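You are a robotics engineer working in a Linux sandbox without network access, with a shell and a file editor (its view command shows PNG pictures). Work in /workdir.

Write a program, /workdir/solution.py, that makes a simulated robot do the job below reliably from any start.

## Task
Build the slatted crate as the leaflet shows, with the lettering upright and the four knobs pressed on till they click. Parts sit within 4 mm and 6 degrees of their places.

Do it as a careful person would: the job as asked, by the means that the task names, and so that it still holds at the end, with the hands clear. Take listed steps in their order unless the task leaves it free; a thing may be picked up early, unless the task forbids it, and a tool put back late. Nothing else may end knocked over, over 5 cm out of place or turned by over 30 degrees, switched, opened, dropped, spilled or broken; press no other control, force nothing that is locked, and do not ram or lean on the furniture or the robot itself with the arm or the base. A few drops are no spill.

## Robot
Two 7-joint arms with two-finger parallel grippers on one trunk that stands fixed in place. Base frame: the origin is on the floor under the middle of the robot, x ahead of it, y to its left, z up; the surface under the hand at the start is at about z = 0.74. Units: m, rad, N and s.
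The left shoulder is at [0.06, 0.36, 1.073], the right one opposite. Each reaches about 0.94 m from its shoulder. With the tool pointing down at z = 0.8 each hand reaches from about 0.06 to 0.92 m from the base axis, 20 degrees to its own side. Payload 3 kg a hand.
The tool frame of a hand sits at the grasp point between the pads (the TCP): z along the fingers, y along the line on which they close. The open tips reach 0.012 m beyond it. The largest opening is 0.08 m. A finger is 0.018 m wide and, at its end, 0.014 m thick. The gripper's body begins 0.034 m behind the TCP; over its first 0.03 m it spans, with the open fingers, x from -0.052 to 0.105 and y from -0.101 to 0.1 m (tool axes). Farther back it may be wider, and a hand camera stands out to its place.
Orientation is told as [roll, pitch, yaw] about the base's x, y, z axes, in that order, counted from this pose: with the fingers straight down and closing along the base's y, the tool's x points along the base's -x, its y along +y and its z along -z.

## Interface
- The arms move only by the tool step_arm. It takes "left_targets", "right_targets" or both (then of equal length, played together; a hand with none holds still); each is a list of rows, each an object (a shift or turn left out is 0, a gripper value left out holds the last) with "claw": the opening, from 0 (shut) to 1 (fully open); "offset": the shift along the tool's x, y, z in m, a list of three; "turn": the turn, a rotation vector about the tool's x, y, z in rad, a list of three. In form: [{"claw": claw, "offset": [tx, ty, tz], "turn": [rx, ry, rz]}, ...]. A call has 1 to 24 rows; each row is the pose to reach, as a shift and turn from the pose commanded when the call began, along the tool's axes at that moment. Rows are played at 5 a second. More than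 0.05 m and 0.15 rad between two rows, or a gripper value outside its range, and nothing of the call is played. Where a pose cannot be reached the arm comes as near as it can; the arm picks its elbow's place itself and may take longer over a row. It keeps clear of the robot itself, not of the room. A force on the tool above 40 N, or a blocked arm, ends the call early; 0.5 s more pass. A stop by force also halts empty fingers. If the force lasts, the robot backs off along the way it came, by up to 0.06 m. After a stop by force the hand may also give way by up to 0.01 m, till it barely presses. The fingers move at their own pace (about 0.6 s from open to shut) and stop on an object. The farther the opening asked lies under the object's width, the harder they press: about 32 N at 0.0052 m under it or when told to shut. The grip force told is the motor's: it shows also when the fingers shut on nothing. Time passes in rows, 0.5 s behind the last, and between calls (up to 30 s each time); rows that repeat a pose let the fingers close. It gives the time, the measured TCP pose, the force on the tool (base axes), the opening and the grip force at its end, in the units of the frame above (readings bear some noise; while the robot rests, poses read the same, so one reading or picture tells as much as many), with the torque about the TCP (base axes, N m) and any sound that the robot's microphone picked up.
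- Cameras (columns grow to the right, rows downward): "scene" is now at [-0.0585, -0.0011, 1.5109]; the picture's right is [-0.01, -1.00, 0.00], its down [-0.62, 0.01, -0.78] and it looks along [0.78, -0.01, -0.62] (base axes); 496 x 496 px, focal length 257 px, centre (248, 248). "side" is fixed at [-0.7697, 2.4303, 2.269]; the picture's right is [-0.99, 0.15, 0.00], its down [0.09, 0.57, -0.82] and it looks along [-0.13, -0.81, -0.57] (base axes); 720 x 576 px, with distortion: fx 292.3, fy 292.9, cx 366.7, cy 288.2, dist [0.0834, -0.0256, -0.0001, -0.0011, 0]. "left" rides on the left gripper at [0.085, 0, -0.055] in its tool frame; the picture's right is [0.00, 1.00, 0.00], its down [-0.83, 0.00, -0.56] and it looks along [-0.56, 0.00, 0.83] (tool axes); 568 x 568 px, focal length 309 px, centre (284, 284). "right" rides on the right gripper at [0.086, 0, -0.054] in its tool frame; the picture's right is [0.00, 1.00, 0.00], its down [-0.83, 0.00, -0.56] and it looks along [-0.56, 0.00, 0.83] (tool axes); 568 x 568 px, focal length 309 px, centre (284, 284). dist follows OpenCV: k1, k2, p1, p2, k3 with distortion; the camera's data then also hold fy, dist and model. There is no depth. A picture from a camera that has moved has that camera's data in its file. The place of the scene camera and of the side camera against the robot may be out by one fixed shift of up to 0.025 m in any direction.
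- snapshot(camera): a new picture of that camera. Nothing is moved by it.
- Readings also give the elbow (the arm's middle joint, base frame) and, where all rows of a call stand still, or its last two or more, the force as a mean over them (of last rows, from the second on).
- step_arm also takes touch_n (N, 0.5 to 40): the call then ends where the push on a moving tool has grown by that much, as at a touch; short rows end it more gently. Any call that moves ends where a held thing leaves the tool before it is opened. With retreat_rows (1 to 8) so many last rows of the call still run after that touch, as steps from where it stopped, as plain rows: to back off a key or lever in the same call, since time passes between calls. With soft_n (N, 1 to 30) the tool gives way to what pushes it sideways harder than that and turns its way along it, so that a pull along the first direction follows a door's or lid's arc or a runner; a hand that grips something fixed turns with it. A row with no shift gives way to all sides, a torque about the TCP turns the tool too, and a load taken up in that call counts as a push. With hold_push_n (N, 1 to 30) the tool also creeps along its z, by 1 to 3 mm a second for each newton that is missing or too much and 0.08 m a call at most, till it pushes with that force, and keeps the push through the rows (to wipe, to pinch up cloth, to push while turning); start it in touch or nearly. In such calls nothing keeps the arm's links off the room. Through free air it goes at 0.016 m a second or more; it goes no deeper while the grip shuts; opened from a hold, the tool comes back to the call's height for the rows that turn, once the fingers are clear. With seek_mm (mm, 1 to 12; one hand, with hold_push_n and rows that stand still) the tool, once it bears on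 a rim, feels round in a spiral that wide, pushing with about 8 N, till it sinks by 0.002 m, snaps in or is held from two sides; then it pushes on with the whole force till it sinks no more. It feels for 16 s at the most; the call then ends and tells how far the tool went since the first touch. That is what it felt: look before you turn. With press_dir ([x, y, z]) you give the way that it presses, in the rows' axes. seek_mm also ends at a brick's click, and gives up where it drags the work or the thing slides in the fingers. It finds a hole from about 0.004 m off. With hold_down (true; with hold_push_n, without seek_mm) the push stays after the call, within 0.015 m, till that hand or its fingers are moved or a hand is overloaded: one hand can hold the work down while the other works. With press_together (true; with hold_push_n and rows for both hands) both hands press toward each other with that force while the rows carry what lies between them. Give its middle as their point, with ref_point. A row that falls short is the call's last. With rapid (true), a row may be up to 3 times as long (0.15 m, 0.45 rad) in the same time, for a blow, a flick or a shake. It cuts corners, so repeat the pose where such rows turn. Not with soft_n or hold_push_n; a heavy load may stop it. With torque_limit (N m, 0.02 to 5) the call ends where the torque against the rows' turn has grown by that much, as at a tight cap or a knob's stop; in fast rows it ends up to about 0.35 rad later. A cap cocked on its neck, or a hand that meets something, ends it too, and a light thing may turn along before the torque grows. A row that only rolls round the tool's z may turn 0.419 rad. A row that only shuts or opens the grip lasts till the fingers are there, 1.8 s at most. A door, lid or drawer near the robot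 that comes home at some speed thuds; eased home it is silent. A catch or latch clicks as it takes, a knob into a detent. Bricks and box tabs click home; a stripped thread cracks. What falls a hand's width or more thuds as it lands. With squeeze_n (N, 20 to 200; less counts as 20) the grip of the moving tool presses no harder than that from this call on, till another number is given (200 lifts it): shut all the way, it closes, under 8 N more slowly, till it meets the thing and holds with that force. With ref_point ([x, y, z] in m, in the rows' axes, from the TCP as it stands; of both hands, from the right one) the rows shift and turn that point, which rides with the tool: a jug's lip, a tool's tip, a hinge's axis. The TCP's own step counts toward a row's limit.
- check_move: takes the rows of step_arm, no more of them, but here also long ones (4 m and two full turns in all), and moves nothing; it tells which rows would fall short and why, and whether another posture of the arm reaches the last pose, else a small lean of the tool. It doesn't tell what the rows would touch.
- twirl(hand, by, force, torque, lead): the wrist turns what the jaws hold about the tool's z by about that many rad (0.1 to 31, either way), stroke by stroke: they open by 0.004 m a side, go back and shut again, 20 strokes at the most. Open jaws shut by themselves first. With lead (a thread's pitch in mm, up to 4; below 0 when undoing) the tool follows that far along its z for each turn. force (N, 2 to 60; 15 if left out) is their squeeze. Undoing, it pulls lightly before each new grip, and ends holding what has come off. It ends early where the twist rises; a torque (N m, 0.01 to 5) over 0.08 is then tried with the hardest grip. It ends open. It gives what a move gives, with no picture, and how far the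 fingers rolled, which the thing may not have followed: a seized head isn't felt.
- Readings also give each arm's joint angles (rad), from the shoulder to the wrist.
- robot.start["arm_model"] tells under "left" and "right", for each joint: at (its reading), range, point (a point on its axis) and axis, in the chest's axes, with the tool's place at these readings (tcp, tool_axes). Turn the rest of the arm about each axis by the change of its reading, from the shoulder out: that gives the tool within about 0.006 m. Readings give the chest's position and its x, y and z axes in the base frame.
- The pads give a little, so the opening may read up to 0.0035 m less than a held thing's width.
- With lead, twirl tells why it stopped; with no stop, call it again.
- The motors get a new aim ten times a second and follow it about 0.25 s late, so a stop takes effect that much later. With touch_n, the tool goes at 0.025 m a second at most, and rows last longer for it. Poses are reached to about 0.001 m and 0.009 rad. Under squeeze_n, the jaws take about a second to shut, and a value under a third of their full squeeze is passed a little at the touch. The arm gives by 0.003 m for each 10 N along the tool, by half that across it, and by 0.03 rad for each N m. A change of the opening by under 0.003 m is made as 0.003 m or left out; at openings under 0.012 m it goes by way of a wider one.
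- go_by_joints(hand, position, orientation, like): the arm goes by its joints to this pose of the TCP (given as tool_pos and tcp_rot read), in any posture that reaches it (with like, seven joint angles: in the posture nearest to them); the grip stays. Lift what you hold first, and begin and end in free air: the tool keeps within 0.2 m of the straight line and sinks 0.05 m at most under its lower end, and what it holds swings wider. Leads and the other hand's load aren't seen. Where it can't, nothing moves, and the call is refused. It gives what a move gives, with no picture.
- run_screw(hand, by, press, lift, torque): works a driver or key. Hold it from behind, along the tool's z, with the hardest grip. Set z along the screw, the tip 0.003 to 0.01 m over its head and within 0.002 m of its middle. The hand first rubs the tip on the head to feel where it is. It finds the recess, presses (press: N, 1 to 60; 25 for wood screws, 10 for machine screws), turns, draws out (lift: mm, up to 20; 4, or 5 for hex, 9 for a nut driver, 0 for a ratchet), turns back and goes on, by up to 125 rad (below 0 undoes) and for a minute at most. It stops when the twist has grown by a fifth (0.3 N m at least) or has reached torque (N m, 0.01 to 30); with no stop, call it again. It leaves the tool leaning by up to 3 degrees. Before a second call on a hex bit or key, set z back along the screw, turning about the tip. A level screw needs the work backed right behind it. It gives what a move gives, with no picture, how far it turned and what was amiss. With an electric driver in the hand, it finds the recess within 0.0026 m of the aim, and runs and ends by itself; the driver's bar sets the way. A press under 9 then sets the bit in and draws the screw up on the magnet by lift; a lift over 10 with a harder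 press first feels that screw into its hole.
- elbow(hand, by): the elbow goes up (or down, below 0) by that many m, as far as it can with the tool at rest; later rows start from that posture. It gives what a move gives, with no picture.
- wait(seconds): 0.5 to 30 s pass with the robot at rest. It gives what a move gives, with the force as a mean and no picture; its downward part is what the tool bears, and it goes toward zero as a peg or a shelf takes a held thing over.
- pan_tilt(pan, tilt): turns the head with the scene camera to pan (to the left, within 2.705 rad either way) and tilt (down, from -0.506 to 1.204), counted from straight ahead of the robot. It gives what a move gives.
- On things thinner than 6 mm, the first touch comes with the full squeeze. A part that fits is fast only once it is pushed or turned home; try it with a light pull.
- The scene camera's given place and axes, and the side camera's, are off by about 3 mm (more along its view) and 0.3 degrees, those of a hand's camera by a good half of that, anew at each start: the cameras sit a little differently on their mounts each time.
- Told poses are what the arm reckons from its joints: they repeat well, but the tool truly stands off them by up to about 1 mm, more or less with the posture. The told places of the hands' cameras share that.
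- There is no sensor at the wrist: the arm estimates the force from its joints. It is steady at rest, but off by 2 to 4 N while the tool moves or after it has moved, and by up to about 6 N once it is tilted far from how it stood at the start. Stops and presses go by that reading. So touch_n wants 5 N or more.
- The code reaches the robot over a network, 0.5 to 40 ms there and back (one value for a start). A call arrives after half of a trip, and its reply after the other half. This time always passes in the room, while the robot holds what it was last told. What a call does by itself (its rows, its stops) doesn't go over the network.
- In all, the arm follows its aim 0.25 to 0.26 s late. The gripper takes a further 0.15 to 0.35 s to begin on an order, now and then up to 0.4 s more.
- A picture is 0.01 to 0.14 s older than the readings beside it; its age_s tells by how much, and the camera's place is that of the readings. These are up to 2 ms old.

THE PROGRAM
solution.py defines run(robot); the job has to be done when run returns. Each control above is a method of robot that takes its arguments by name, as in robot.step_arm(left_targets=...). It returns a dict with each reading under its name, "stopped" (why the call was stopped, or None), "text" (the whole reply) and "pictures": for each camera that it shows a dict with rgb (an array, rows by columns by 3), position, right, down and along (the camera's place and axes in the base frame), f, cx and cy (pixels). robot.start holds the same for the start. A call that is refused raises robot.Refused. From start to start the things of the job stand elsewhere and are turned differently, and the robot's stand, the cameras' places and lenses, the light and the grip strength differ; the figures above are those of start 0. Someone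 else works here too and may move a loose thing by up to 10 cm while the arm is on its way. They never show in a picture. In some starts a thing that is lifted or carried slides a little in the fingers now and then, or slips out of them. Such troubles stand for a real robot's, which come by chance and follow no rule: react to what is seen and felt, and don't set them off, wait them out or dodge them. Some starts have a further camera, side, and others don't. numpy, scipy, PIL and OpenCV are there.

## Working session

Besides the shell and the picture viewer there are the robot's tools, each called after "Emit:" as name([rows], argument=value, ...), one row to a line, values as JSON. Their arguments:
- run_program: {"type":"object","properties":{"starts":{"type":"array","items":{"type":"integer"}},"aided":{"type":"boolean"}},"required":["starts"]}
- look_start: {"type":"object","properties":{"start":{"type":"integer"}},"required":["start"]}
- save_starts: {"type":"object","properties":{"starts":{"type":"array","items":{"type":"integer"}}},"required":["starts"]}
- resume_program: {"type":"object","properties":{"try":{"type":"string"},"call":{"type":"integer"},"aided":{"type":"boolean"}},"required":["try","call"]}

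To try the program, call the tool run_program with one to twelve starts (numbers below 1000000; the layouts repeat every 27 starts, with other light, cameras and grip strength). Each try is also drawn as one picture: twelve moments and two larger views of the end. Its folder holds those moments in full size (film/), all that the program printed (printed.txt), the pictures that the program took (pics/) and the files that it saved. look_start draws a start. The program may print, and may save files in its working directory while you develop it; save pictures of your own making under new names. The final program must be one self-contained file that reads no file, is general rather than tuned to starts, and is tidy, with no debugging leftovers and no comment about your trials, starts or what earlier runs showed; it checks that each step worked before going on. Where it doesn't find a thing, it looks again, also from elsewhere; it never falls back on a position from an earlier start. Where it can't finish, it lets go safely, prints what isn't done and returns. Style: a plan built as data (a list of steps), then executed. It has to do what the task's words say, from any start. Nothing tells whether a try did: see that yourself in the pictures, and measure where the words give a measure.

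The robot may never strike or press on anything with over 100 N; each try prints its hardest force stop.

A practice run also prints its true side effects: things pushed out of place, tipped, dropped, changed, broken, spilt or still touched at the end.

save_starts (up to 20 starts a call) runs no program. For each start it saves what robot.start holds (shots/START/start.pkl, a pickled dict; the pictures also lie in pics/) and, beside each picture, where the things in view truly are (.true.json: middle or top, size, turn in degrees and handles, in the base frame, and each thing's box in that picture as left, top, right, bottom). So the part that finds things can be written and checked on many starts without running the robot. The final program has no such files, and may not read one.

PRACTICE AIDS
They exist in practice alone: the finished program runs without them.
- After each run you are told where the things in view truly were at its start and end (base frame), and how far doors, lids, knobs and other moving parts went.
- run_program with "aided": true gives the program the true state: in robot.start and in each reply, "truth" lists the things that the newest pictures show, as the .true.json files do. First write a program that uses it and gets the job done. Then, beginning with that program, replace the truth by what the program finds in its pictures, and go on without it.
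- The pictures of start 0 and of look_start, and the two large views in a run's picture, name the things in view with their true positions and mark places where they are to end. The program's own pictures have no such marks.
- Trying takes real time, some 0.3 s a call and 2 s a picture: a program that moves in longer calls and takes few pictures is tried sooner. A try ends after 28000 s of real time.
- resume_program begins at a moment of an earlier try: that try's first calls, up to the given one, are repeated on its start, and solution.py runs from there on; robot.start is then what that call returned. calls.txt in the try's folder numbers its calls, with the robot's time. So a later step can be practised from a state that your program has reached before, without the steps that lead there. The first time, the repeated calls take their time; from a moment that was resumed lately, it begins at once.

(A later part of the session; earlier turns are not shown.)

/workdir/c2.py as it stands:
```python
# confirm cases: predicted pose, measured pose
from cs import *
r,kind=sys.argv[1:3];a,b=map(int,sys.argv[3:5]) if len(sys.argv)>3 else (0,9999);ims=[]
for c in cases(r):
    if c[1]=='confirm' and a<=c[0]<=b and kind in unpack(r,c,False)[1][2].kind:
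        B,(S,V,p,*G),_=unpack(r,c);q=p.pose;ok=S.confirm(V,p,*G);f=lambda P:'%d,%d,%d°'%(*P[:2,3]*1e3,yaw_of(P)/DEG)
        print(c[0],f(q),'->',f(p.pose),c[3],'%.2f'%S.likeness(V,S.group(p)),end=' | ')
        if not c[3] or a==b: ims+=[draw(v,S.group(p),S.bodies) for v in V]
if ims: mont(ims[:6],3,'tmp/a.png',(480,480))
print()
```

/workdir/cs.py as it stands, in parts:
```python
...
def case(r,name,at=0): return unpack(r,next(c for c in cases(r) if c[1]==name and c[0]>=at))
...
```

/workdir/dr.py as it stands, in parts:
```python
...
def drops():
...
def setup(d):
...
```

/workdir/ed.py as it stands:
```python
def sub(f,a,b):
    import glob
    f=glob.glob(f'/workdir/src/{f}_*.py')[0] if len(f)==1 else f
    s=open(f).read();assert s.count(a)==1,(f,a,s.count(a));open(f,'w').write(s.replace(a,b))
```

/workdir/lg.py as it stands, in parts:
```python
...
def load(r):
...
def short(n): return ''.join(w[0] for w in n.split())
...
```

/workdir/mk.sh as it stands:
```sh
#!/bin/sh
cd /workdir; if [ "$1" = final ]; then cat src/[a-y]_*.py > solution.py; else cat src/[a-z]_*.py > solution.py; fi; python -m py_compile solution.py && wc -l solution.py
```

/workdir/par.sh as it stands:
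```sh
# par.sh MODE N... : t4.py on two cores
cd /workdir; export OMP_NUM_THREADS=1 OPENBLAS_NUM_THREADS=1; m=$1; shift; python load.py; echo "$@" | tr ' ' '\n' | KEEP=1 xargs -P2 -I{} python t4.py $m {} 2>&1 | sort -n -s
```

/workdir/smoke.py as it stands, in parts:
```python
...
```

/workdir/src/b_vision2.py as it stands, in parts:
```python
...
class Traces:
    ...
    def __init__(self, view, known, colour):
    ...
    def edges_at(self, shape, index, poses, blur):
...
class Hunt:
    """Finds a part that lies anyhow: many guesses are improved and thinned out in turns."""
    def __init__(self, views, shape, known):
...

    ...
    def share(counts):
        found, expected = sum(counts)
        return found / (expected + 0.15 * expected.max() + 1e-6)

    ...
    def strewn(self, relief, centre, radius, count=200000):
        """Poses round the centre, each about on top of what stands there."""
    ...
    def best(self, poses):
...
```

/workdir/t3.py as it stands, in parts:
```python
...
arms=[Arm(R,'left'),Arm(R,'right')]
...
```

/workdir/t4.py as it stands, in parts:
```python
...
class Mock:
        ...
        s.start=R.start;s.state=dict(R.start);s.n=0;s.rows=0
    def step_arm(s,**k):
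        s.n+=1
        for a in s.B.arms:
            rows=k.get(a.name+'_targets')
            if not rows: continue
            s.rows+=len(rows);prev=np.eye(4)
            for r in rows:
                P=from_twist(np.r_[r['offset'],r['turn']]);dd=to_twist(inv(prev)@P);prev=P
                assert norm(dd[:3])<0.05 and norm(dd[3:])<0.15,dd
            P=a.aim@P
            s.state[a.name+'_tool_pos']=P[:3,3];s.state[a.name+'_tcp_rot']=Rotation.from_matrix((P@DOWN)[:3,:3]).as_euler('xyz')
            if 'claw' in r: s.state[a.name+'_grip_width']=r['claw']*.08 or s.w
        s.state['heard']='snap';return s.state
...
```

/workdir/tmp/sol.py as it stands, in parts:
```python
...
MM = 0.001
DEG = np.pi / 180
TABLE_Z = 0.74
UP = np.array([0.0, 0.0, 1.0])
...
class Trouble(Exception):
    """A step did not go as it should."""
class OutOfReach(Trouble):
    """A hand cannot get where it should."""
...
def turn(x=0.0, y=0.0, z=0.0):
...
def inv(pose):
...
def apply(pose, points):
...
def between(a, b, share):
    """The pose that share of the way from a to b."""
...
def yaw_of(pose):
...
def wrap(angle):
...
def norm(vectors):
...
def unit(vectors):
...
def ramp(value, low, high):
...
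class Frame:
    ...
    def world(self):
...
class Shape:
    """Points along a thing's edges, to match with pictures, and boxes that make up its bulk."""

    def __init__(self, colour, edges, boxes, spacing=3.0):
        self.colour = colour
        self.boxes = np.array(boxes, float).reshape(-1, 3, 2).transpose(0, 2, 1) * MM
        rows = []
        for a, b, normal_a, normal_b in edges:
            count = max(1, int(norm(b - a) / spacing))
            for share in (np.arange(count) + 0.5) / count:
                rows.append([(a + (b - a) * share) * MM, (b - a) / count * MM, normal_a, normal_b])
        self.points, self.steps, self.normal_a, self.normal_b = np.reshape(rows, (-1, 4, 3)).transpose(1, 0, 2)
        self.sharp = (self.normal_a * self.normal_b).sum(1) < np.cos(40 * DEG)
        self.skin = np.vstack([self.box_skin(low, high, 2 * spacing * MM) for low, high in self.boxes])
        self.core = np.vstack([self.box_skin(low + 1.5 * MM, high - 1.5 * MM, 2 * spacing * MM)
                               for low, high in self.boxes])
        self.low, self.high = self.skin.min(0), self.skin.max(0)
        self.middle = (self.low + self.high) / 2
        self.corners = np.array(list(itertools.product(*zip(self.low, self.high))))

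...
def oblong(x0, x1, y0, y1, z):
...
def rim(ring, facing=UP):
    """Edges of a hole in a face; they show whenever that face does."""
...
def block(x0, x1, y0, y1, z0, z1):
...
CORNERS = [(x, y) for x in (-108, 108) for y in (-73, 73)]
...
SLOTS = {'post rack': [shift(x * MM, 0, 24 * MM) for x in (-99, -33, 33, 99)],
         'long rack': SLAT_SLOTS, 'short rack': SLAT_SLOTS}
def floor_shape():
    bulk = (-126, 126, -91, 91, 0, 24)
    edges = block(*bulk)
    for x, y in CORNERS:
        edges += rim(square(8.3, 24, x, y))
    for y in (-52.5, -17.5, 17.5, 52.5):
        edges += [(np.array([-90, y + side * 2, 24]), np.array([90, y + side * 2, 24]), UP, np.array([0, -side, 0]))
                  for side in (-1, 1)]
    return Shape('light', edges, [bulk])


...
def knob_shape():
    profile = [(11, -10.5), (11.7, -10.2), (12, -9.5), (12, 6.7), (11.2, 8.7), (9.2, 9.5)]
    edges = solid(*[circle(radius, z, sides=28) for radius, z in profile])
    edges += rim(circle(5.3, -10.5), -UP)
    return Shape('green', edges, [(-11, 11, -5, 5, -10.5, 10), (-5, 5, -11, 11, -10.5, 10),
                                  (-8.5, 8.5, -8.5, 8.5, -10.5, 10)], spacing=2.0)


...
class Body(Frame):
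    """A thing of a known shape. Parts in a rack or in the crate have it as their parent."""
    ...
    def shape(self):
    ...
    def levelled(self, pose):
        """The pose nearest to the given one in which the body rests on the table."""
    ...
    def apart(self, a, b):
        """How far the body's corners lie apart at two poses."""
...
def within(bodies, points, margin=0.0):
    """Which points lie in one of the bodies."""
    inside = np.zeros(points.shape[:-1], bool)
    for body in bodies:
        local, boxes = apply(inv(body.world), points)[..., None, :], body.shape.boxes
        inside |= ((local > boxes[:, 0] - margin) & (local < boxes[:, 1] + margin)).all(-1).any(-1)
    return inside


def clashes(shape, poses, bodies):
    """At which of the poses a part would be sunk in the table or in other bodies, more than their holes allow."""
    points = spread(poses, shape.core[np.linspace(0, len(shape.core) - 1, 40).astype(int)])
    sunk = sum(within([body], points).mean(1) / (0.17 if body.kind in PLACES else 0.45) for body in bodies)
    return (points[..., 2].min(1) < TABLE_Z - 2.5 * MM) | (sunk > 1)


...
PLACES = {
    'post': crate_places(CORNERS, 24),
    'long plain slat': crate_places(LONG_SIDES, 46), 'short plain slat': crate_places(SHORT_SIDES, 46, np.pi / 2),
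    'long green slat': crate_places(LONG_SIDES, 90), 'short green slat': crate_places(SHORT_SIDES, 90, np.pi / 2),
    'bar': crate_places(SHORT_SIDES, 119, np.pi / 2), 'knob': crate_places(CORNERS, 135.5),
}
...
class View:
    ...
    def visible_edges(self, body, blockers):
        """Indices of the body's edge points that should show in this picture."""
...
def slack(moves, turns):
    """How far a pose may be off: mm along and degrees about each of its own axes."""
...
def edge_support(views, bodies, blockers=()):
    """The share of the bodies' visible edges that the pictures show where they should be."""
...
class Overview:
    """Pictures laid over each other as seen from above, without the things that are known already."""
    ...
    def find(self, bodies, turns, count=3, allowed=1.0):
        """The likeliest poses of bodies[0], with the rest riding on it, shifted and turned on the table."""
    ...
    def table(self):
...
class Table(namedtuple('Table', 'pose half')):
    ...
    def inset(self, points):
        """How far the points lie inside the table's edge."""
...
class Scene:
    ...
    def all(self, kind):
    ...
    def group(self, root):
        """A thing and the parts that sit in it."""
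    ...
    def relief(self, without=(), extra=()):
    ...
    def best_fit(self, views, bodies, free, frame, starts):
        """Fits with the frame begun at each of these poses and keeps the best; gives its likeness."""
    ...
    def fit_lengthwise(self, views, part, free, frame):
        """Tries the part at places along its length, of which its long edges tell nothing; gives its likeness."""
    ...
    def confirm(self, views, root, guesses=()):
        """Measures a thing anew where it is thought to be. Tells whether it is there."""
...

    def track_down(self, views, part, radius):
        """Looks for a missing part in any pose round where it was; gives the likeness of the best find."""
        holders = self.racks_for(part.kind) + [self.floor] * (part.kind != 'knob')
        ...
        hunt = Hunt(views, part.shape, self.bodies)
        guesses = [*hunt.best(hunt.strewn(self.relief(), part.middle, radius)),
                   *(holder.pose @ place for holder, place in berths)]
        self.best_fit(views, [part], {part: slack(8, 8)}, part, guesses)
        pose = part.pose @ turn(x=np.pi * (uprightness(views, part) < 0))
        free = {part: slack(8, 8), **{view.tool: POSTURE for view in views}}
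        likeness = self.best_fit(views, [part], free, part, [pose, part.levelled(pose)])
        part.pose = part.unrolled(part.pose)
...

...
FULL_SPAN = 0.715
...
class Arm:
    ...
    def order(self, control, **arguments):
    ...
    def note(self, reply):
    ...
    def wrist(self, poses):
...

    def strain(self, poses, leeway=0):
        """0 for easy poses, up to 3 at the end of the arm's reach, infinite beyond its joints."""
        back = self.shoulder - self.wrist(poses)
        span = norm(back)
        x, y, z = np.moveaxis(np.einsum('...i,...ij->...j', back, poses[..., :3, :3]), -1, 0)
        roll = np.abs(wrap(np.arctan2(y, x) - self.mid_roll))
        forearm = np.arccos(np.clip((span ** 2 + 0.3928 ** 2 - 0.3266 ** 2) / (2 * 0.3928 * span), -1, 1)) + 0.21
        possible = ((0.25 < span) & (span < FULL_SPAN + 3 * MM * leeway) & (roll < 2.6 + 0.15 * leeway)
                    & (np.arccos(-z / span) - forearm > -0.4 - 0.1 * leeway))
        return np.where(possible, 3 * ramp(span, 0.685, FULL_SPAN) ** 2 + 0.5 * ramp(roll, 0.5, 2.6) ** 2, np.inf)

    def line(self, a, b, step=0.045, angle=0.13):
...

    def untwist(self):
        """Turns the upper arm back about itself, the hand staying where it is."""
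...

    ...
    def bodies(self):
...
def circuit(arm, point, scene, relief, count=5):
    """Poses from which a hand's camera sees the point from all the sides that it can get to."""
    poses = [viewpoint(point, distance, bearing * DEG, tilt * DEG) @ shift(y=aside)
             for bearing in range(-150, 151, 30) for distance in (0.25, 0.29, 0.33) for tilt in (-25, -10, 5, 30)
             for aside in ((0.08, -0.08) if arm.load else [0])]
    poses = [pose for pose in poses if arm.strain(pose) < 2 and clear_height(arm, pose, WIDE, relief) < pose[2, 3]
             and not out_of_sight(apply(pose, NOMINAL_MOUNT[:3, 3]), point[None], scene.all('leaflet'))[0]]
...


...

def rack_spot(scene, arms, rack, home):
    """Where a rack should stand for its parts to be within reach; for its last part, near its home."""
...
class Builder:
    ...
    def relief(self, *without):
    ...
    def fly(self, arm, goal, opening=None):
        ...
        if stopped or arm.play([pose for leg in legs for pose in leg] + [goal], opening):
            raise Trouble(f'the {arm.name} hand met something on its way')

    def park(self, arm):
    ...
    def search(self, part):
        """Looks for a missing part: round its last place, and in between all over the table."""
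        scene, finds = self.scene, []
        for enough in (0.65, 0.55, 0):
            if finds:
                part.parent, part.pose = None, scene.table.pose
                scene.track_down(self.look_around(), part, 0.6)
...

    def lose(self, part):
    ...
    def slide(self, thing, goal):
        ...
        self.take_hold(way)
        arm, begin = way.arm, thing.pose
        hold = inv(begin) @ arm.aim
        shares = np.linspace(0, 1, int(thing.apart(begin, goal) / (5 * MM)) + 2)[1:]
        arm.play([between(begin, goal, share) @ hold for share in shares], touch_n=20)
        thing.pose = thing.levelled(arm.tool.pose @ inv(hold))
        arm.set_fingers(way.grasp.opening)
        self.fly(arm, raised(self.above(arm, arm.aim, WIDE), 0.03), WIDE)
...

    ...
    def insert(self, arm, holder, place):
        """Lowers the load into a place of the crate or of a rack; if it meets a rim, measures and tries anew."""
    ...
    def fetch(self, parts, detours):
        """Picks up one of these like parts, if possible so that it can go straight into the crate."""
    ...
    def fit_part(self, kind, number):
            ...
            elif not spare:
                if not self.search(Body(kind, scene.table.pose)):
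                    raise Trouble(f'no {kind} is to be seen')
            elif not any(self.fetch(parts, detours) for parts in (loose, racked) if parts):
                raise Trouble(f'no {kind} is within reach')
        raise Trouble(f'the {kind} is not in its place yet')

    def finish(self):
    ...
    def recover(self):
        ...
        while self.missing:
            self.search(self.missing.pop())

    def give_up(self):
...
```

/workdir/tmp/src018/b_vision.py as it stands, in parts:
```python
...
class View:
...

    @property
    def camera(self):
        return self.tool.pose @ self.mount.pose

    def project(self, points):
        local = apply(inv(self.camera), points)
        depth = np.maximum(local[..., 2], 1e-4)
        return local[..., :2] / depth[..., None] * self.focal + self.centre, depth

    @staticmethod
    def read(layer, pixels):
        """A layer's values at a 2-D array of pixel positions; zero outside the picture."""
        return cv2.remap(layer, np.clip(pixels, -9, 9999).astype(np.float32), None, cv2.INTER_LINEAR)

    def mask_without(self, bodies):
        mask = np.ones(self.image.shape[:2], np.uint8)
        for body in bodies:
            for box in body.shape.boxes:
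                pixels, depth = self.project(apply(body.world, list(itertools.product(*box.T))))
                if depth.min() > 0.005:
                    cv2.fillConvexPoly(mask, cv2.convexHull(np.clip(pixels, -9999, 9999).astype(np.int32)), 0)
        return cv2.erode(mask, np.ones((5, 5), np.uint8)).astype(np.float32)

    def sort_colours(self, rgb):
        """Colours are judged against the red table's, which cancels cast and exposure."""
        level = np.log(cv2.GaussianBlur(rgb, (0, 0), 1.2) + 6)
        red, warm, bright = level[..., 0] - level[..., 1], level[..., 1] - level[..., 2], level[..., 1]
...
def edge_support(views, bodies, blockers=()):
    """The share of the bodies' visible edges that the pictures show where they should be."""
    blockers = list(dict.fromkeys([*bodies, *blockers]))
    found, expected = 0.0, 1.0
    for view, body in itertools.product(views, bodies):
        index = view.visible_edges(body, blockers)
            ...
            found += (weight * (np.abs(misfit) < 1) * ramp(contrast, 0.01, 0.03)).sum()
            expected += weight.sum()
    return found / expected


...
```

View /workdir/tmp/a.png

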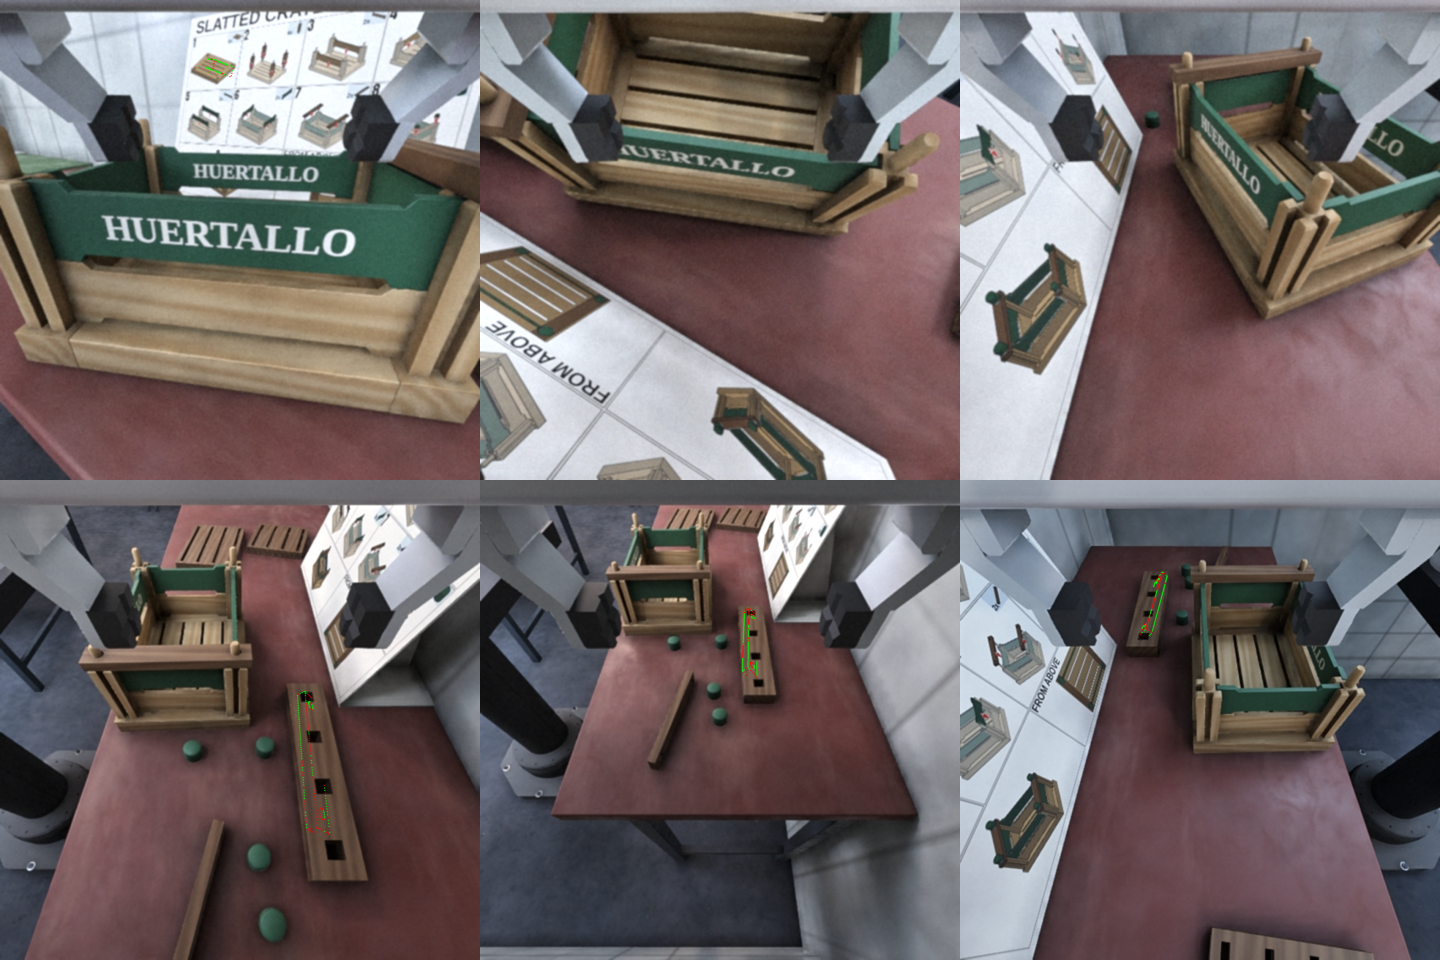

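```bash
cd /workdir && python - <<'E'
from ed import sub
sub('a','''    def __init__(self, colour, edges, boxes, spacing=3.0):
        self.colour = colour
        self.boxes = np.array(boxes, float).reshape(-1, 3, 2).transpose(0, 2, 1) * MM
''','''    def __init__(self, colour, edges, boxes, holes=(), spacing=3.0):
        self.colour = colour
        self.boxes, self.holes = (np.reshape(rows, (-1, 3, 2)).transpose(0, 2, 1) * MM for rows in (boxes, holes))
''')
sub('a','''    return Shape('light', edges, [bulk])
''','''    return Shape('light', edges, [bulk], [(x - 10, x + 10, y - 10, y + 10, 0, 24) for x, y in CORNERS])
''')
sub('a','''    edges = block(*bulk)
    for x, y in (slot[:2, 3] / MM for slot in SLOTS[kind]):
        edges += rim(oblong(x - slot_x, x + slot_x, y - slot_y, y + slot_y, height))
    return Shape('wood', edges, [bulk])
''','''    holes = [(x - slot_x, x + slot_x, y - slot_y, y + slot_y, 0, height) for x, y in np.array(SLOTS[kind])[:, :2, 3] / MM]
    return Shape('wood', sum((rim(oblong(*hole[:4], height)) for hole in holes), block(*bulk)), [bulk], holes)
''')
sub('a','''                                  (-8.5, 8.5, -8.5, 8.5, -10.5, 10)], spacing=2.0)''','''                                  (-8.5, 8.5, -8.5, 8.5, -10.5, 10)], [(-5, 5, -5, 5, -11, 4)], spacing=2.0)''')
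sub('a','''        local, boxes = apply(inv(body.world), points)[..., None, :], body.shape.boxes
        inside |= ((local > boxes[:, 0] - margin) & (local < boxes[:, 1] + margin)).all(-1).any(-1)
''','''        local = apply(inv(body.world), points)[..., None, :]
        in_bulk, in_hole = (((local > boxes[:, 0] - margin) & (local < boxes[:, 1] + margin)).all(-1).any(-1)
                            for boxes in (body.shape.boxes, body.shape.holes))
        inside |= in_bulk & ~in_hole
''')
sub('a','''sunk in the table or in other bodies, more than their holes allow."""''','''sunk in the table or in other bodies."""''')
sub('a','''    sunk = sum(within([body], points).mean(1) / (0.17 if body.kind in PLACES else 0.45) for body in bodies)
    return (points[..., 2].min(1) < TABLE_Z - 2.5 * MM) | (sunk > 1)
''','''    return (points[..., 2].min(1) < TABLE_Z - 2.5 * MM) | (within(bodies, points).mean(1) > 0.17)
''')
sub('c','''        guesses = [*hunt.best(hunt.strewn(self.relief(), part.middle, radius)),
                   *(holder.pose @ place for holder, place in berths)]
''','''        guesses = [*hunt.best(hunt.strewn(self.relief(self.all('leaflet')), part.middle, radius)),
                   *(holder.pose @ place for holder, place in berths)]
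        overview = Overview(views, self.bodies)
        for attitude in (np.eye(4), turn(x=np.pi / 2)):
            guesses += [pose for _, pose in overview.find([Body(part.kind, part.levelled(attitude))],
                                                          np.arange(0, 360, 4) * DEG, 3,
                                                          self.table.inset(overview.places) > 0)]
''')
sub('c','''        self.best_fit(views, [part], {part: slack(8, 8)}, part, guesses)
''','''        self.best_fit(views, [part], {part: slack(8, 8)}, part, guesses)
        self.fit_lengthwise(views, part, {part: slack(8, 8)}, part)
''')
sub('/workdir/src/b_vision2.py','''        return found / (expected + 0.15 * expected.max() + 1e-6)''','''        return found / (expected + 0.15 * expected.max() + 1e-6)''')
E
cat > c10.py <<'E'
# true and false finds
from cs import *
import dr
from lg import short
def info(S,V,p,L):
    H=Hunt(V,p.shape,S.bodies);n=sum(len(v.visible_edges(p,S.bodies+[p]))>.06*len(p.shape.points)*(.3 if p.kind=='knob' else 1) for v in V)
    e=H.share(t.edges_at(p.shape,np.arange(len(p.shape.points)),p.world[None],1.5) for t in H.traces)[0]
    return 'L%.2f e%.2f n%d'%(L,e,n)+(' in' if p.parent else '')
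for a in sys.argv[1:]:
    if ':' in a: r,at=a.split(':');B,(S,V,p,rad),_=case(r,'track_down',int(at));old=None
    else: D=dr.drops()[int(a)];S,V=dr.setup(D);p=Body(D['kind'],D['last']);rad=.15;old=pickle.load(open(f'tmp/found{a}.pkl','rb'))[0].bodies[-1];[S.confirm(V,x) for x in (*S.racks,S.floor) if norm(x.middle-p.middle)<.22]
    q=Body(p.kind,p.world);L=S.track_down(V,p,rad);o=info(S,V,p,L);S.bodies.append(p);L2=S.track_down(V,q,rad)
    print(a,short(p.kind),o,('d%d'%(norm(old.middle-p.middle)/MM)) if old else (p.middle*1e3).round(),'|',info(S,V,q,L2),flush=True)
E
python load.py; export OMP_NUM_THREADS=1 OPENBLAS_NUM_THREADS=1 KEEP=1; python c10.py 82:311 82:328 82:349 82:369 $(seq 0 17) > tmp/o1 2>&1 & python c10.py 82:379 83:277 83:431 101:262 50:336 $(seq 18 35) > tmp/o2 2>&1; wait; cat tmp/o1 tmp/o2
```

```text
82:311 b L0.56 e0.37 n1 [641. -74. 866.] | L0.42 e0.21 n5
82:328 b L0.85 e0.46 n6 [ 656. -323.  753.] | L0.57 e0.44 n7
82:349 b L0.58 e0.20 n2 [612.  93. 770.] | L0.36 e0.26 n5
82:369 b L0.83 e0.46 n6 [ 656. -323.  753.] | L0.57 e0.42 n7
0 p L0.82 e0.41 n5 in d0 | L0.25 e0.17 n1
1 lps L0.98 e0.65 n5 d0 | L0.45 e0.35 n5
2 sps L0.95 e0.69 n5 d0 | L0.73 e0.57 n5
3 k L0.78 e0.57 n5 d0 | L0.30 e0.25 n3
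4 b L0.92 e0.64 n1 d286 | L0.87 e0.70 n1
5 p L0.84 e0.49 n5 d129 | L0.80 e0.49 n5
6 lgs L0.91 e0.63 n5 d0 | L0.36 e0.34 n5
7 k L0.87 e0.67 n4 d0 | L0.02 e0.10 n5
8 sgs L0.97 e0.73 n5 d0 | L0.97 e0.42 n5
9 b L0.82 e0.40 n5 d93 | L0.73 e0.54 n5
10 k L0.51 e0.31 n2 d480 | L0.70 e0.43 n3
11 lps L0.94 e0.63 n5 d0 | L0.84 e0.59 n1
12 p L0.89 e0.52 n5 d0 | L0.35 e0.28 n5
13 lps L0.96 e0.33 n5 in d0 | L0.50 e0.38 n3
14 sps L0.47 e0.40 n5 d23 | L0.45 e0.38 n5
15 k L0.93 e0.71 n5 d0 | L0.25 e0.08 n5
16 b L0.79 e0.64 n5 d0 | L0.51 e0.32 n5
17 p L0.95 e0.59 n5 d0 | L0.88 e0.63 n5
82:379 b L0.82 e0.40 n4 [ 656. -324.  753.] | L0.42 e0.31 n5
83:277 sps L0.87 e0.52 n5 [747. 479. 772.] | L0.54 e0.20 n2
83:431 b L0.59 e0.24 n4 [621.  40. 777.] | L0.00 e0.27 n2
101:262 sps L0.93 e0.54 n5 [730. 356. 773.] | L0.59 e0.36 n3
50:336 b L0.84 e0.68 n5 [ 720. -329.  746.] | L0.42 e0.34 n5
18 lgs L0.88 e0.68 n5 d0 | L0.47 e0.43 n1
19 k L0.72 e0.41 n4 d36 | L0.78 e0.51 n5
20 sgs L0.95 e0.74 n5 d0 | L0.75 e0.56 n5
21 b L0.72 e0.64 n5 d0 | L0.65 e0.43 n1
22 k L0.72 e0.51 n5 d0 | L0.79 e0.23 n1
23 lps L0.94 e0.31 n5 in d0 | L0.90 e0.37 n5 in
24 p L0.85 e0.55 n5 d0 | L0.37 e0.29 n5
25 lps L0.91 e0.58 n5 d0 | L0.36 e0.33 n5
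26 sps L0.86 e0.69 n5 d0 | L0.75 e0.44 n5
27 k L0.84 e0.51 n5 d0 | L0.21 e0.15 n4
28 b L0.88 e0.64 n5 d0 | L0.44 e0.36 n5
29 p L0.87 e0.52 n5 d0 | L0.92 e0.56 n5
30 lgs L0.87 e0.76 n5 d0 | L0.32 e0.29 n5
31 k L0.86 e0.59 n5 d0 | L0.02 e0.20 n1
32 sgs L0.93 e0.51 n5 in d0 | L0.32 e0.26 n1
33 b L0.61 e0.45 n5 d0 | L0.63 e0.62 n5
34 k L0.89 e0.44 n5 d0 | L0.85 e0.46 n4
35 lps L0.95 e0.65 n5 d0 | L0.79 e0.55 n5
```

```bash
cd /workdir && python - <<'E'
from ed import sub
sub('/workdir/src/b_vision.py','''    """The share of the bodies' visible edges that the pictures show where they should be."""
    blockers = list(dict.fromkeys([*bodies, *blockers]))
    found, expected = 0.0, 1.0
''','''    """The share of the bodies' visible edges that show where they should; less if one of many pictures has them all."""
    blockers = list(dict.fromkeys([*bodies, *blockers]))
    found, expected = 0.0, dict.fromkeys(views, 0.0)
''')
sub('/workdir/src/b_vision.py','''            expected += weight.sum()
    return found / expected
''','''            expected[view] += weight.sum()
    total = sum(expected.values())
    return found / (1 + total + (len(views) > 2) * max(0, 5 * max(expected.values()) - 4 * total))
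''')
sub('f','''            raise Trouble(f'the {arm.name} hand met something on its way')
''','''            raise OutOfReach(f'the {arm.name} hand met something on its way')
        if arm.elbow_swing > 0.09:
            arm.raise_elbow()
''')
sub('d','''    def strain(self, poses, leeway=0):
        """0 for easy poses, up to 3 at the end of the arm's reach, infinite beyond its joints."""
        back = self.shoulder - self.wrist(poses)
        span = norm(back)
        x, y, z = np.moveaxis(np.einsum('...i,...ij->...j', back, poses[..., :3, :3]), -1, 0)
        roll = np.abs(wrap(np.arctan2(y, x) - self.mid_roll))
        forearm = np.arccos(np.clip((span ** 2 + 0.3928 ** 2 - 0.3266 ** 2) / (2 * 0.3928 * span), -1, 1)) + 0.21
        possible = ((0.25 < span) & (span < FULL_SPAN + 3 * MM * leeway) & (roll < 2.6 + 0.15 * leeway)
                    & (np.arccos(-z / span) - forearm > -0.4 - 0.1 * leeway))
        return np.where(possible, 3 * ramp(span, 0.685, FULL_SPAN) ** 2 + 0.5 * ramp(roll, 0.5, 2.6) ** 2, np.inf)
''','''    @property
    def elbow_swing(self):
        """How far the elbow stands out sideways."""
        aside = unit(np.cross(UP, self.wrist(self.tool.pose) - self.shoulder))
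        return abs(aside @ (self.elbow - self.shoulder))

    def posture(self, poses):
        """The span from shoulder to wrist, and how far the wrist is rolled and bent."""
        back = self.shoulder - self.wrist(poses)
        span = norm(back)
        x, y, z = np.moveaxis(np.einsum('...i,...ij->...j', back, poses[..., :3, :3]), -1, 0)
        forearm = np.arccos(np.clip((span ** 2 + 0.3928 ** 2 - 0.3266 ** 2) / (2 * 0.3928 * span), -1, 1)) + 0.21
        return span, np.abs(wrap(np.arctan2(y, x) - self.mid_roll)), np.arccos(-z / span) - forearm

    def strain(self, poses, leeway=0):
        """0 for easy poses, up to 3 at the end of the arm's reach, infinite beyond its joints."""
        span, roll, bend = self.posture(poses)
        possible = ((0.25 < span) & (span < FULL_SPAN + 3 * MM * leeway) & (roll < 2.6 + 0.15 * leeway)
                    & (bend > -0.4 - 0.1 * leeway))
        return np.where(possible, 3 * ramp(span, 0.685, FULL_SPAN) ** 2 + 0.5 * ramp(roll, 0.5, 2.6) ** 2
                        + 1.5 * ramp(-bend, -0.3, 0.2), np.inf)

    def at_ease(self, pose):
        """Whether the pose is well clear of those that line up two joints, near which the elbow swings out."""
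        return self.strain(pose) < 2 and self.posture(pose)[2] > 0.45 and norm((self.wrist(pose) - self.shoulder)[:2]) > 0.4
''')
sub('d','''    def untwist(self):''','''    def raise_elbow(self):
        with suppress(OutOfReach):
            self.note(self.order('elbow', hand=self.name, by=0.1))
            self.aim = self.tool.pose

    def untwist(self):''')
sub('e','''    poses = [pose for pose in poses if arm.strain(pose) < 2 and clear_height''','''    poses = [pose for pose in poses if arm.at_ease(pose) and clear_height''')
sub('e','''for distance in (0.25, 0.29, 0.33) for tilt in (-25, -10, 5, 30)''','''for distance in (0.25, 0.29, 0.33) for tilt in (-25, -10, 5, 20)''')
sub('f','''        """Looks for a missing part: round its last place, and in between all over the table."""
        scene, finds = self.scene, []
        for enough in (0.65, 0.55, 0):
            if finds:
''','''        """Looks for a missing part: round its last place, if it had one, and in between all over the table."""
        scene, finds = self.scene, []
        for enough in (0.7, 0.6, 0):
            if finds or part.pose is None:
''')
sub('f','''self.search(Body(kind, scene.table.pose))''','''self.search(Body(kind, None))''')
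sub('f','''            elif not any(self.fetch(parts, detours) for parts in (loose, racked) if parts):
''','''            elif not any(self.fetch(parts, detours) for parts in (loose, racked) if parts):
                for part in loose:
                    self.lose(part)
''')
sub('f','''            self.search(self.missing.pop())
''','''            self.search(self.missing[0])
            del self.missing[0]
''')
sub('f','''        hold = inv(begin) @ arm.aim
        shares = np.linspace(0, 1, int(thing.apart(begin, goal) / (5 * MM)) + 2)[1:]
        arm.play([between(begin, goal, share) @ hold for share in shares], touch_n=20)
        thing.pose = thing.levelled(arm.tool.pose @ inv(hold))
''','''        hold = inv(way.part.world) @ arm.aim
        arm.play([pose @ hold for pose in towing_path(thing, way.part, goal)], touch_n=20)
        thing.pose = thing.levelled(arm.tool.pose @ inv(way.part.pose @ hold))
''')
sub('f','''        arm, begin = way.arm, thing.pose
''','''        arm = way.arm
''')
sub('e','''def rack_spot(scene, arms, rack, home):''','''def towing_path(thing, part, goal):
    """Poses of a part by which the thing is slid to the goal; a post is turned farther by its play in the hole."""
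    lever, move = (part.world - thing.pose)[:3, 3], (goal @ part.pose - part.world)[:3, 3]
    trailing = np.cross(lever, move)[2] / (norm(lever[:2]) ** 2 + norm(thing.shape.high[:2]) ** 2 / 3)
    play = (part.kind == 'post') * (2 if thing.kind == 'floor' else 8) * DEG
    extra = np.clip(2 * (wrap(yaw_of(goal) - yaw_of(thing.pose)) - trailing), -play, play)
    shares = np.linspace(0, 1, int(thing.apart(thing.pose, goal) / (5 * MM)) + 2)
    stages = [(0, 0.5), *((share, 1) for share in shares), (1, 1), (1, 0.5), (1, 0)]
    return [between(thing.pose, goal, share) @ part.pose @ turn(z=extra * turned) for share, turned in stages]


def rack_spot(scene, arms, rack, home):''')
sub('/workdir/t4.py','''    def step_arm(s,**k):''','''    def elbow(s,**k): return s.state
    def step_arm(s,**k):''')
E
python c2.py 101 floor 465 465;  python c2.py 94 'post rack' 0 60; python c2.py 101 floor 465 465 > /dev/null
```

```text
465 638,-16,97° -> 638,-16,97° False 0.36 | 
48 796,-314,-86° -> 795,-314,-86° True 0.92 | 55 771,-345,-70° -> 786,-342,-80° True 0.86 | 59 786,-342,-80° -> 787,-342,-80° True 0.81 | 
```

View /workdir/tmp/a.png

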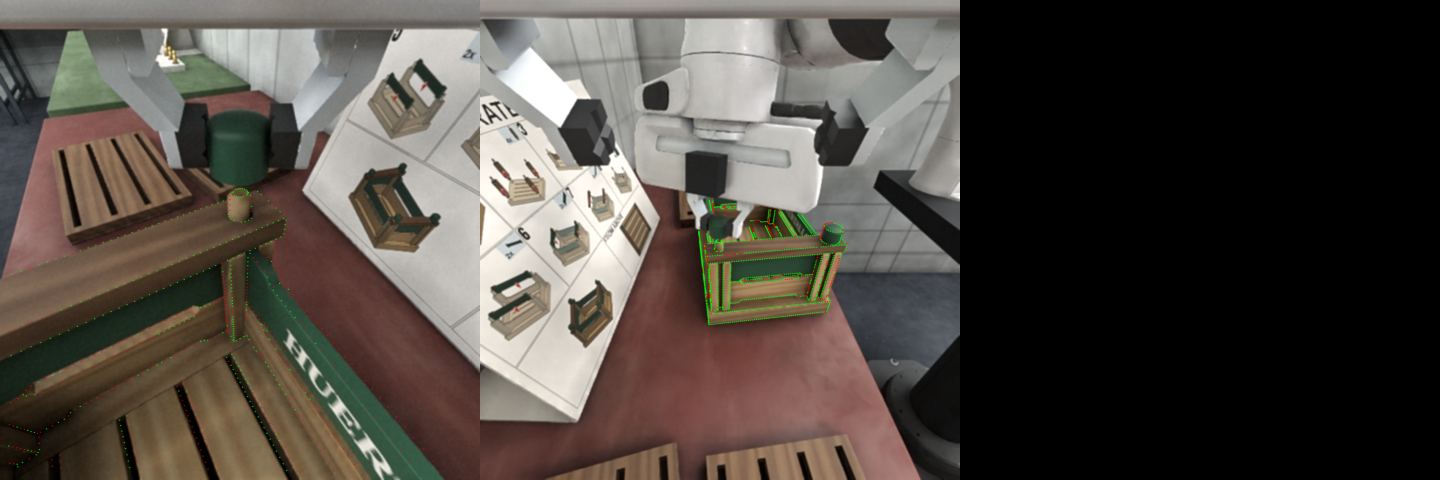

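```bash
cd /workdir && python - <<'E'
from ed import sub
sub('c','''        return edge_support(views, group, blockers) * (np.mean(colours) + min(colours)) / 2
''','''        worst = np.quantile(colours, 0.3 * (group[0].kind == 'floor'))
        return edge_support(views, group, blockers) * (np.mean(colours) + worst) / 2
''')
E
cat > tmp/k.py <<'E'
import sys;sys.path.insert(0,'/workdir')
from t3 import *
S=scene(1);rel=S.relief()
for x in (.52,.6,.7,.8,.9,.96):
    print(x,[len(circuit(arms[int(y<0)],np.array([x,y,.76]),S,rel)) for y in (-.5,-.35,-.2,-.1,.05,.3,.5,.7)])
E
python tmp/k.py; sh par.sh l $(seq 0 26) | cut -c1-200 | grep -E 'FAIL|draw|poke|Err|File'; sh mk.sh; python smoke.py
```

```text
0.52 [5, 5, 5, 5, 5, 5, 5, 5]
0.6 [5, 5, 5, 5, 5, 5, 5, 5]
0.7 [5, 5, 5, 5, 5, 5, 5, 5]
0.8 [5, 5, 5, 5, 5, 5, 5, 5]
0.9 [5, 5, 5, 5, 0, 0, 5, 5]
0.96 [5, 5, 5, 3, 0, 0, 5, 3]
2 b:l7.3/8.0 >b >k >k [p -40,0,0°] [f -100,-140,-8°] poke(k -90,52,0°) [s -60,-40,45°] [s -40,0,-8°] sgs:l0.2/3.4 | 322 t33
13 >b [p -24,-32,16°] [f -70,-20,23°] poke(k 4,-15,0°) poke(k 0,-40,0°) [s -40,0,24°] k:r3.9/7.5 >k | 314 t21
19 >k [f -90,-130,0°] [s -60,40,-15°] [s -32,24,-16°] draw(b 10,-22,0°) draw(b -29,-13,0°) draw(b 3,-7,0°) fork(b -24,-5,-12°) draw(b 11,-55,0°) fork(b -32,0,-12°) k:r1.6/2.6 | 329 t202
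20 >k [p -24,0,0°] [f -80,-40,8°] poke(k 21,-12,0°) poke(k 14,-54,0°) poke(k 2,-8,0°) [s -24,0,0°] b:r1.7/2.8 k:r3.9/6.8 >k | 316 t36
24 [p -16,8,-8°] [f -30,-50,8°] [s -8,24,-8°] sgs:l1.2/2.9 draw(b -39,7,0°) draw(b -24,4,0°) fork(b -87,15,0°) | 295 t61
25 [p -40,0,0°] [f -40,-30,15°] [s -40,0,-8°] draw(b -16,-4,0°) fork(b -56,-2,-12°) | 282 t44
2393 solution.py
smoke ok to call 42
```

Emit:
run_program(starts=[94,82,83,84])

```text
start 94: the program ran to its end; ended at 119 s after 43 calls; force stops 0; side effects: none; picture: runs/021_start94/film.png
truly, at the start (base frame, m): slatted crate floor middle [0.715, 0.019, 0.752], turned -92.0 degrees; corner post middle [0.79, -0.215, 0.81], turned -87.0 degrees; corner post middle [0.794, -0.281, 0.81], turned -87.0 degrees; corner post middle [0.797, -0.347, 0.81], turned -87.0 degrees; corner post middle [0.801, -0.413, 0.81], turned -87.0 degrees; long plain slat middle [0.581, 0.353, 0.766], turned -96.0 degrees; long plain slat middle [0.619, 0.35, 0.766], turned -96.0 degrees; long green slat middle [0.657, 0.346, 0.766], turned -96.0 degrees; long green slat middle [0.695, 0.342, 0.766], turned -96.0 degrees; short plain slat middle [0.815, 0.364, 0.766], turned -74.0 degrees; short plain slat middle [0.852, 0.375, 0.766], turned -74.0 degrees; short green slat middle [0.888, 0.386, 0.766], turned -74.0 degrees; short green slat middle [0.925, 0.397, 0.766], turned -74.0 degrees; carrying bar middle [0.536, 0.009, 0.746], turned -84.0 degrees; carrying bar middle [0.681, -0.239, 0.746], turned -109.0 degrees; post knob middle [0.581, -0.312, 0.75], turned -64.0 degrees
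truly, at the end (base frame, m): slatted crate floor middle [0.715, 0.019, 0.752], turned -92.0 degrees; corner post middle [0.747, -0.25, 0.81], turned -73.0 degrees; corner post middle [0.766, -0.313, 0.81], turned -74.0 degrees; corner post middle [0.785, -0.376, 0.81], turned -73.0 degrees; corner post middle [0.804, -0.44, 0.81], turned -71.0 degrees; long plain slat middle [0.581, 0.353, 0.766], turned -96.0 degrees; long plain slat middle [0.619, 0.35, 0.766], turned -96.0 degrees; long green slat middle [0.657, 0.346, 0.766], turned -96.0 degrees; long green slat middle [0.695, 0.342, 0.766], turned -96.0 degrees; short plain slat middle [0.815, 0.364, 0.766], turned -74.0 degrees; short plain slat middle [0.852, 0.375, 0.766], turned -74.0 degrees; short green slat middle [0.888, 0.386, 0.766], turned -74.0 degrees; short green slat middle [0.925, 0.397, 0.766], turned -74.0 degrees; carrying bar middle [0.723, 0.574, 0.746], turned -30.0 degrees; carrying bar middle [0.681, -0.239, 0.746], turned -109.0 degrees; post knob middle [0.581, -0.312, 0.75], turned -64.0 degrees
           next,
                gamma,
                out=out)
    diff_b_a = subtract(b, a)
TypeError: numpy boolean subtract, the `-` operator, is not supported, use the bitwise_xor, the `^` operator, or the logical_xor function instead.

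start 82: the program ran to its end; ended at 815 s after 369 calls; force stops 0; side effects: none; picture: runs/021_start82/film.png
truly, at the start (base frame, m): slatted crate floor middle [0.653, 0.123, 0.752], turned 80.0 degrees; corner post middle [0.796, -0.066, 0.81], turned -90.0 degrees; corner post middle [0.796, -0.132, 0.81], turned -90.0 degrees; corner post middle [0.796, -0.198, 0.81], turned -90.0 degrees; corner post middle [0.796, -0.264, 0.81], turned -90.0 degrees; long plain slat middle [0.574, 0.454, 0.766], turned -97.0 degrees; long plain slat middle [0.612, 0.45, 0.766], turned -97.0 degrees; long green slat middle [0.65, 0.445, 0.766], turned -97.0 degrees; long green slat middle [0.688, 0.44, 0.766], turned -97.0 degrees; short plain slat middle [0.789, 0.481, 0.766], turned -104.0 degrees; short plain slat middle [0.825, 0.471, 0.766], turned -104.0 degrees; short green slat middle [0.862, 0.462, 0.766], turned -104.0 degrees; short green slat middle [0.899, 0.452, 0.766], turned -104.0 degrees; carrying bar middle [0.654, -0.324, 0.746], turned 84.0 degrees; carrying bar middle [0.853, -0.371, 0.746], turned 165.0 degrees; post knob middle [0.733, -0.141, 0.75], turned 79.0 degrees
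truly, at the end (base frame, m): slatted crate floor middle [0.616, 0.016, 0.752], turned 94.0 degrees; corner post middle [0.682, 0.128, 0.81], turned -87.0 degrees; corner post middle [0.696, -0.087, 0.81], turned -86.0 degrees; corner post middle [0.55, -0.097, 0.81], turned -86.0 degrees; corner post middle [0.537, 0.119, 0.81], turned -86.0 degrees; long plain slat middle [0.543, 0.012, 0.786], turned -87.0 degrees; long plain slat middle [0.689, 0.021, 0.786], turned -86.0 degrees; long green slat middle [0.544, 0.011, 0.83], turned -86.0 degrees; long green slat middle [0.689, 0.021, 0.83], turned -86.0 degrees; short plain slat middle [0.623, -0.092, 0.786], turned 4.0 degrees; short plain slat middle [0.609, 0.123, 0.786], turned 4.0 degrees; short green slat middle [0.623, -0.092, 0.83], turned 4.0 degrees; short green slat middle [0.61, 0.123, 0.83], turned -177.0 degrees; carrying bar middle [0.624, -0.092, 0.859], turned 4.0 degrees; carrying bar middle [0.609, 0.123, 0.859], turned -177.0 degrees; post knob middle [0.537, 0.119, 0.876], turned -5.0 degrees
The crate is built.

start 83: the program ran to its end; ended at 174 s after 71 calls; force stops 0; side effects: none; picture: runs/021_start83/film.png
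truly, at the start (base frame, m): slatted crate floor middle [0.716, 0.139, 0.752], turned -84.0 degrees; corner post middle [0.796, -0.116, 0.81], turned -90.0 degrees; corner post middle [0.796, -0.182, 0.81], turned -90.0 degrees; corner post middle [0.796, -0.248, 0.81], turned -90.0 degrees; corner post middle [0.796, -0.314, 0.81], turned -90.0 degrees; long plain slat middle [0.586, 0.419, 0.766], turned -85.0 degrees; long plain slat middle [0.623, 0.423, 0.766], turned -85.0 degrees; long green slat middle [0.661, 0.426, 0.766], turned -85.0 degrees; long green slat middle [0.699, 0.429, 0.766], turned -85.0 degrees; short plain slat middle [0.824, 0.449, 0.766], turned -102.0 degrees; short plain slat middle [0.861, 0.44, 0.766], turned -102.0 degrees; short green slat middle [0.898, 0.432, 0.766], turned -102.0 degrees; short green slat middle [0.935, 0.424, 0.766], turned -102.0 degrees; carrying bar middle [0.579, -0.266, 0.746], turned 46.0 degrees; carrying bar middle [0.714, -0.148, 0.746], turned -102.0 degrees; post knob middle [0.561, 0.05, 0.75], turned -112.0 degrees
truly, at the end (base frame, m): slatted crate floor middle [0.716, 0.139, 0.752], turned -84.0 degrees; corner post middle [0.756, -0.116, 0.81], turned -89.0 degrees; corner post middle [0.756, -0.183, 0.81], turned -90.0 degrees; corner post middle [0.758, -0.248, 0.81], turned -89.0 degrees; corner post middle [0.759, -0.314, 0.81], turned -88.0 degrees; long plain slat middle [0.586, 0.419, 0.766], turned -85.0 degrees; long plain slat middle [0.623, 0.423, 0.766], turned -85.0 degrees; long green slat middle [0.661, 0.426, 0.766], turned -85.0 degrees; long green slat middle [0.699, 0.429, 0.766], turned -85.0 degrees; short plain slat middle [0.824, 0.449, 0.766], turned -102.0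 degrees; short plain slat middle [0.861, 0.44, 0.766], turned -102.0 degrees; short green slat middle [0.898, 0.432, 0.766], turned -102.0 degrees; short green slat middle [0.935, 0.424, 0.766], turned -102.0 degrees; carrying bar middle [0.579, -0.266, 0.746], turned 46.0 degrees; carrying bar middle [0.72, 0.598, 0.746], turned -60.0 degrees; post knob middle [0.621, -0.328, 0.75], turned -112.0 degrees
           next,
                gamma,
                out=out)
    diff_b_a = subtract(b, a)
TypeError: numpy boolean subtract, the `-` operator, is not supported, use the bitwise_xor, the `^` operator, or the logical_xor function instead.

start 84: the program ran to its end; ended at 95 s after 34 calls; force stops 0; side effects: none; picture: runs/021_start84/film.png
truly, at the start (base frame, m): slatted crate floor middle [0.673, 0.097, 0.752], turned -178.0 degrees; corner post middle [0.797, -0.11, 0.81], turned -91.0 degrees; corner post middle [0.796, -0.176, 0.81], turned -91.0 degrees; corner post middle [0.795, -0.242, 0.81], turned -91.0 degrees; corner post middle [0.793, -0.308, 0.81], turned -91.0 degrees; long plain slat middle [0.583, 0.426, 0.766], turned -84.0 degrees; long plain slat middle [0.621, 0.429, 0.766], turned -84.0 degrees; long green slat middle [0.659, 0.433, 0.766], turned -84.0 degrees; long green slat middle [0.696, 0.437, 0.766], turned -84.0 degrees; short plain slat middle [0.832, 0.427, 0.766], turned -83.0 degrees; short plain slat middle [0.869, 0.431, 0.766], turned -83.0 degrees; short green slat middle [0.907, 0.436, 0.766], turned -83.0 degrees; short green slat middle [0.945, 0.441, 0.766], turned -83.0 degrees; carrying bar middle [0.653, -0.189, 0.746], turned -101.0 degrees; carrying bar middle [0.719, -0.211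, 0.746], turned -92.0 degrees; post knob middle [0.857, -0.216, 0.75], turned 45.0 degrees
truly, at the end (base frame, m): slatted crate floor middle [0.673, 0.097, 0.752], turned -178.0 degrees; corner post middle [0.797, -0.11, 0.81], turned -91.0 degrees; corner post middle [0.796, -0.176, 0.81], turned -91.0 degrees; corner post middle [0.795, -0.242, 0.81], turned -91.0 degrees; corner post middle [0.793, -0.308, 0.81], turned -91.0 degrees; long plain slat middle [0.583, 0.426, 0.766], turned -84.0 degrees; long plain slat middle [0.621, 0.429, 0.766], turned -84.0 degrees; long green slat middle [0.659, 0.433, 0.766], turned -84.0 degrees; long green slat middle [0.696, 0.437, 0.766], turned -84.0 degrees; short plain slat middle [0.832, 0.427, 0.766], turned -83.0 degrees; short plain slat middle [0.869, 0.431, 0.766], turned -83.0 degrees; short green slat middle [0.907, 0.436, 0.766], turned -83.0 degrees; short green slat middle [0.945, 0.441, 0.766], turned -83.0 degrees; carrying bar middle [0.653, -0.189, 0.746], turned -101.0 degrees; carrying bar middle [0.719, -0.211, 0.746], turned -92.0 degrees; post knob middle [0.857, -0.216, 0.75], turned 45.0 degrees
           next,
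                gamma,
                out=out)
    diff_b_a = subtract(b, a)
TypeError: numpy boolean subtract, the `-` operator, is not supported, use the bitwise_xor, the `^` operator, or the logical_xor function instead.
```

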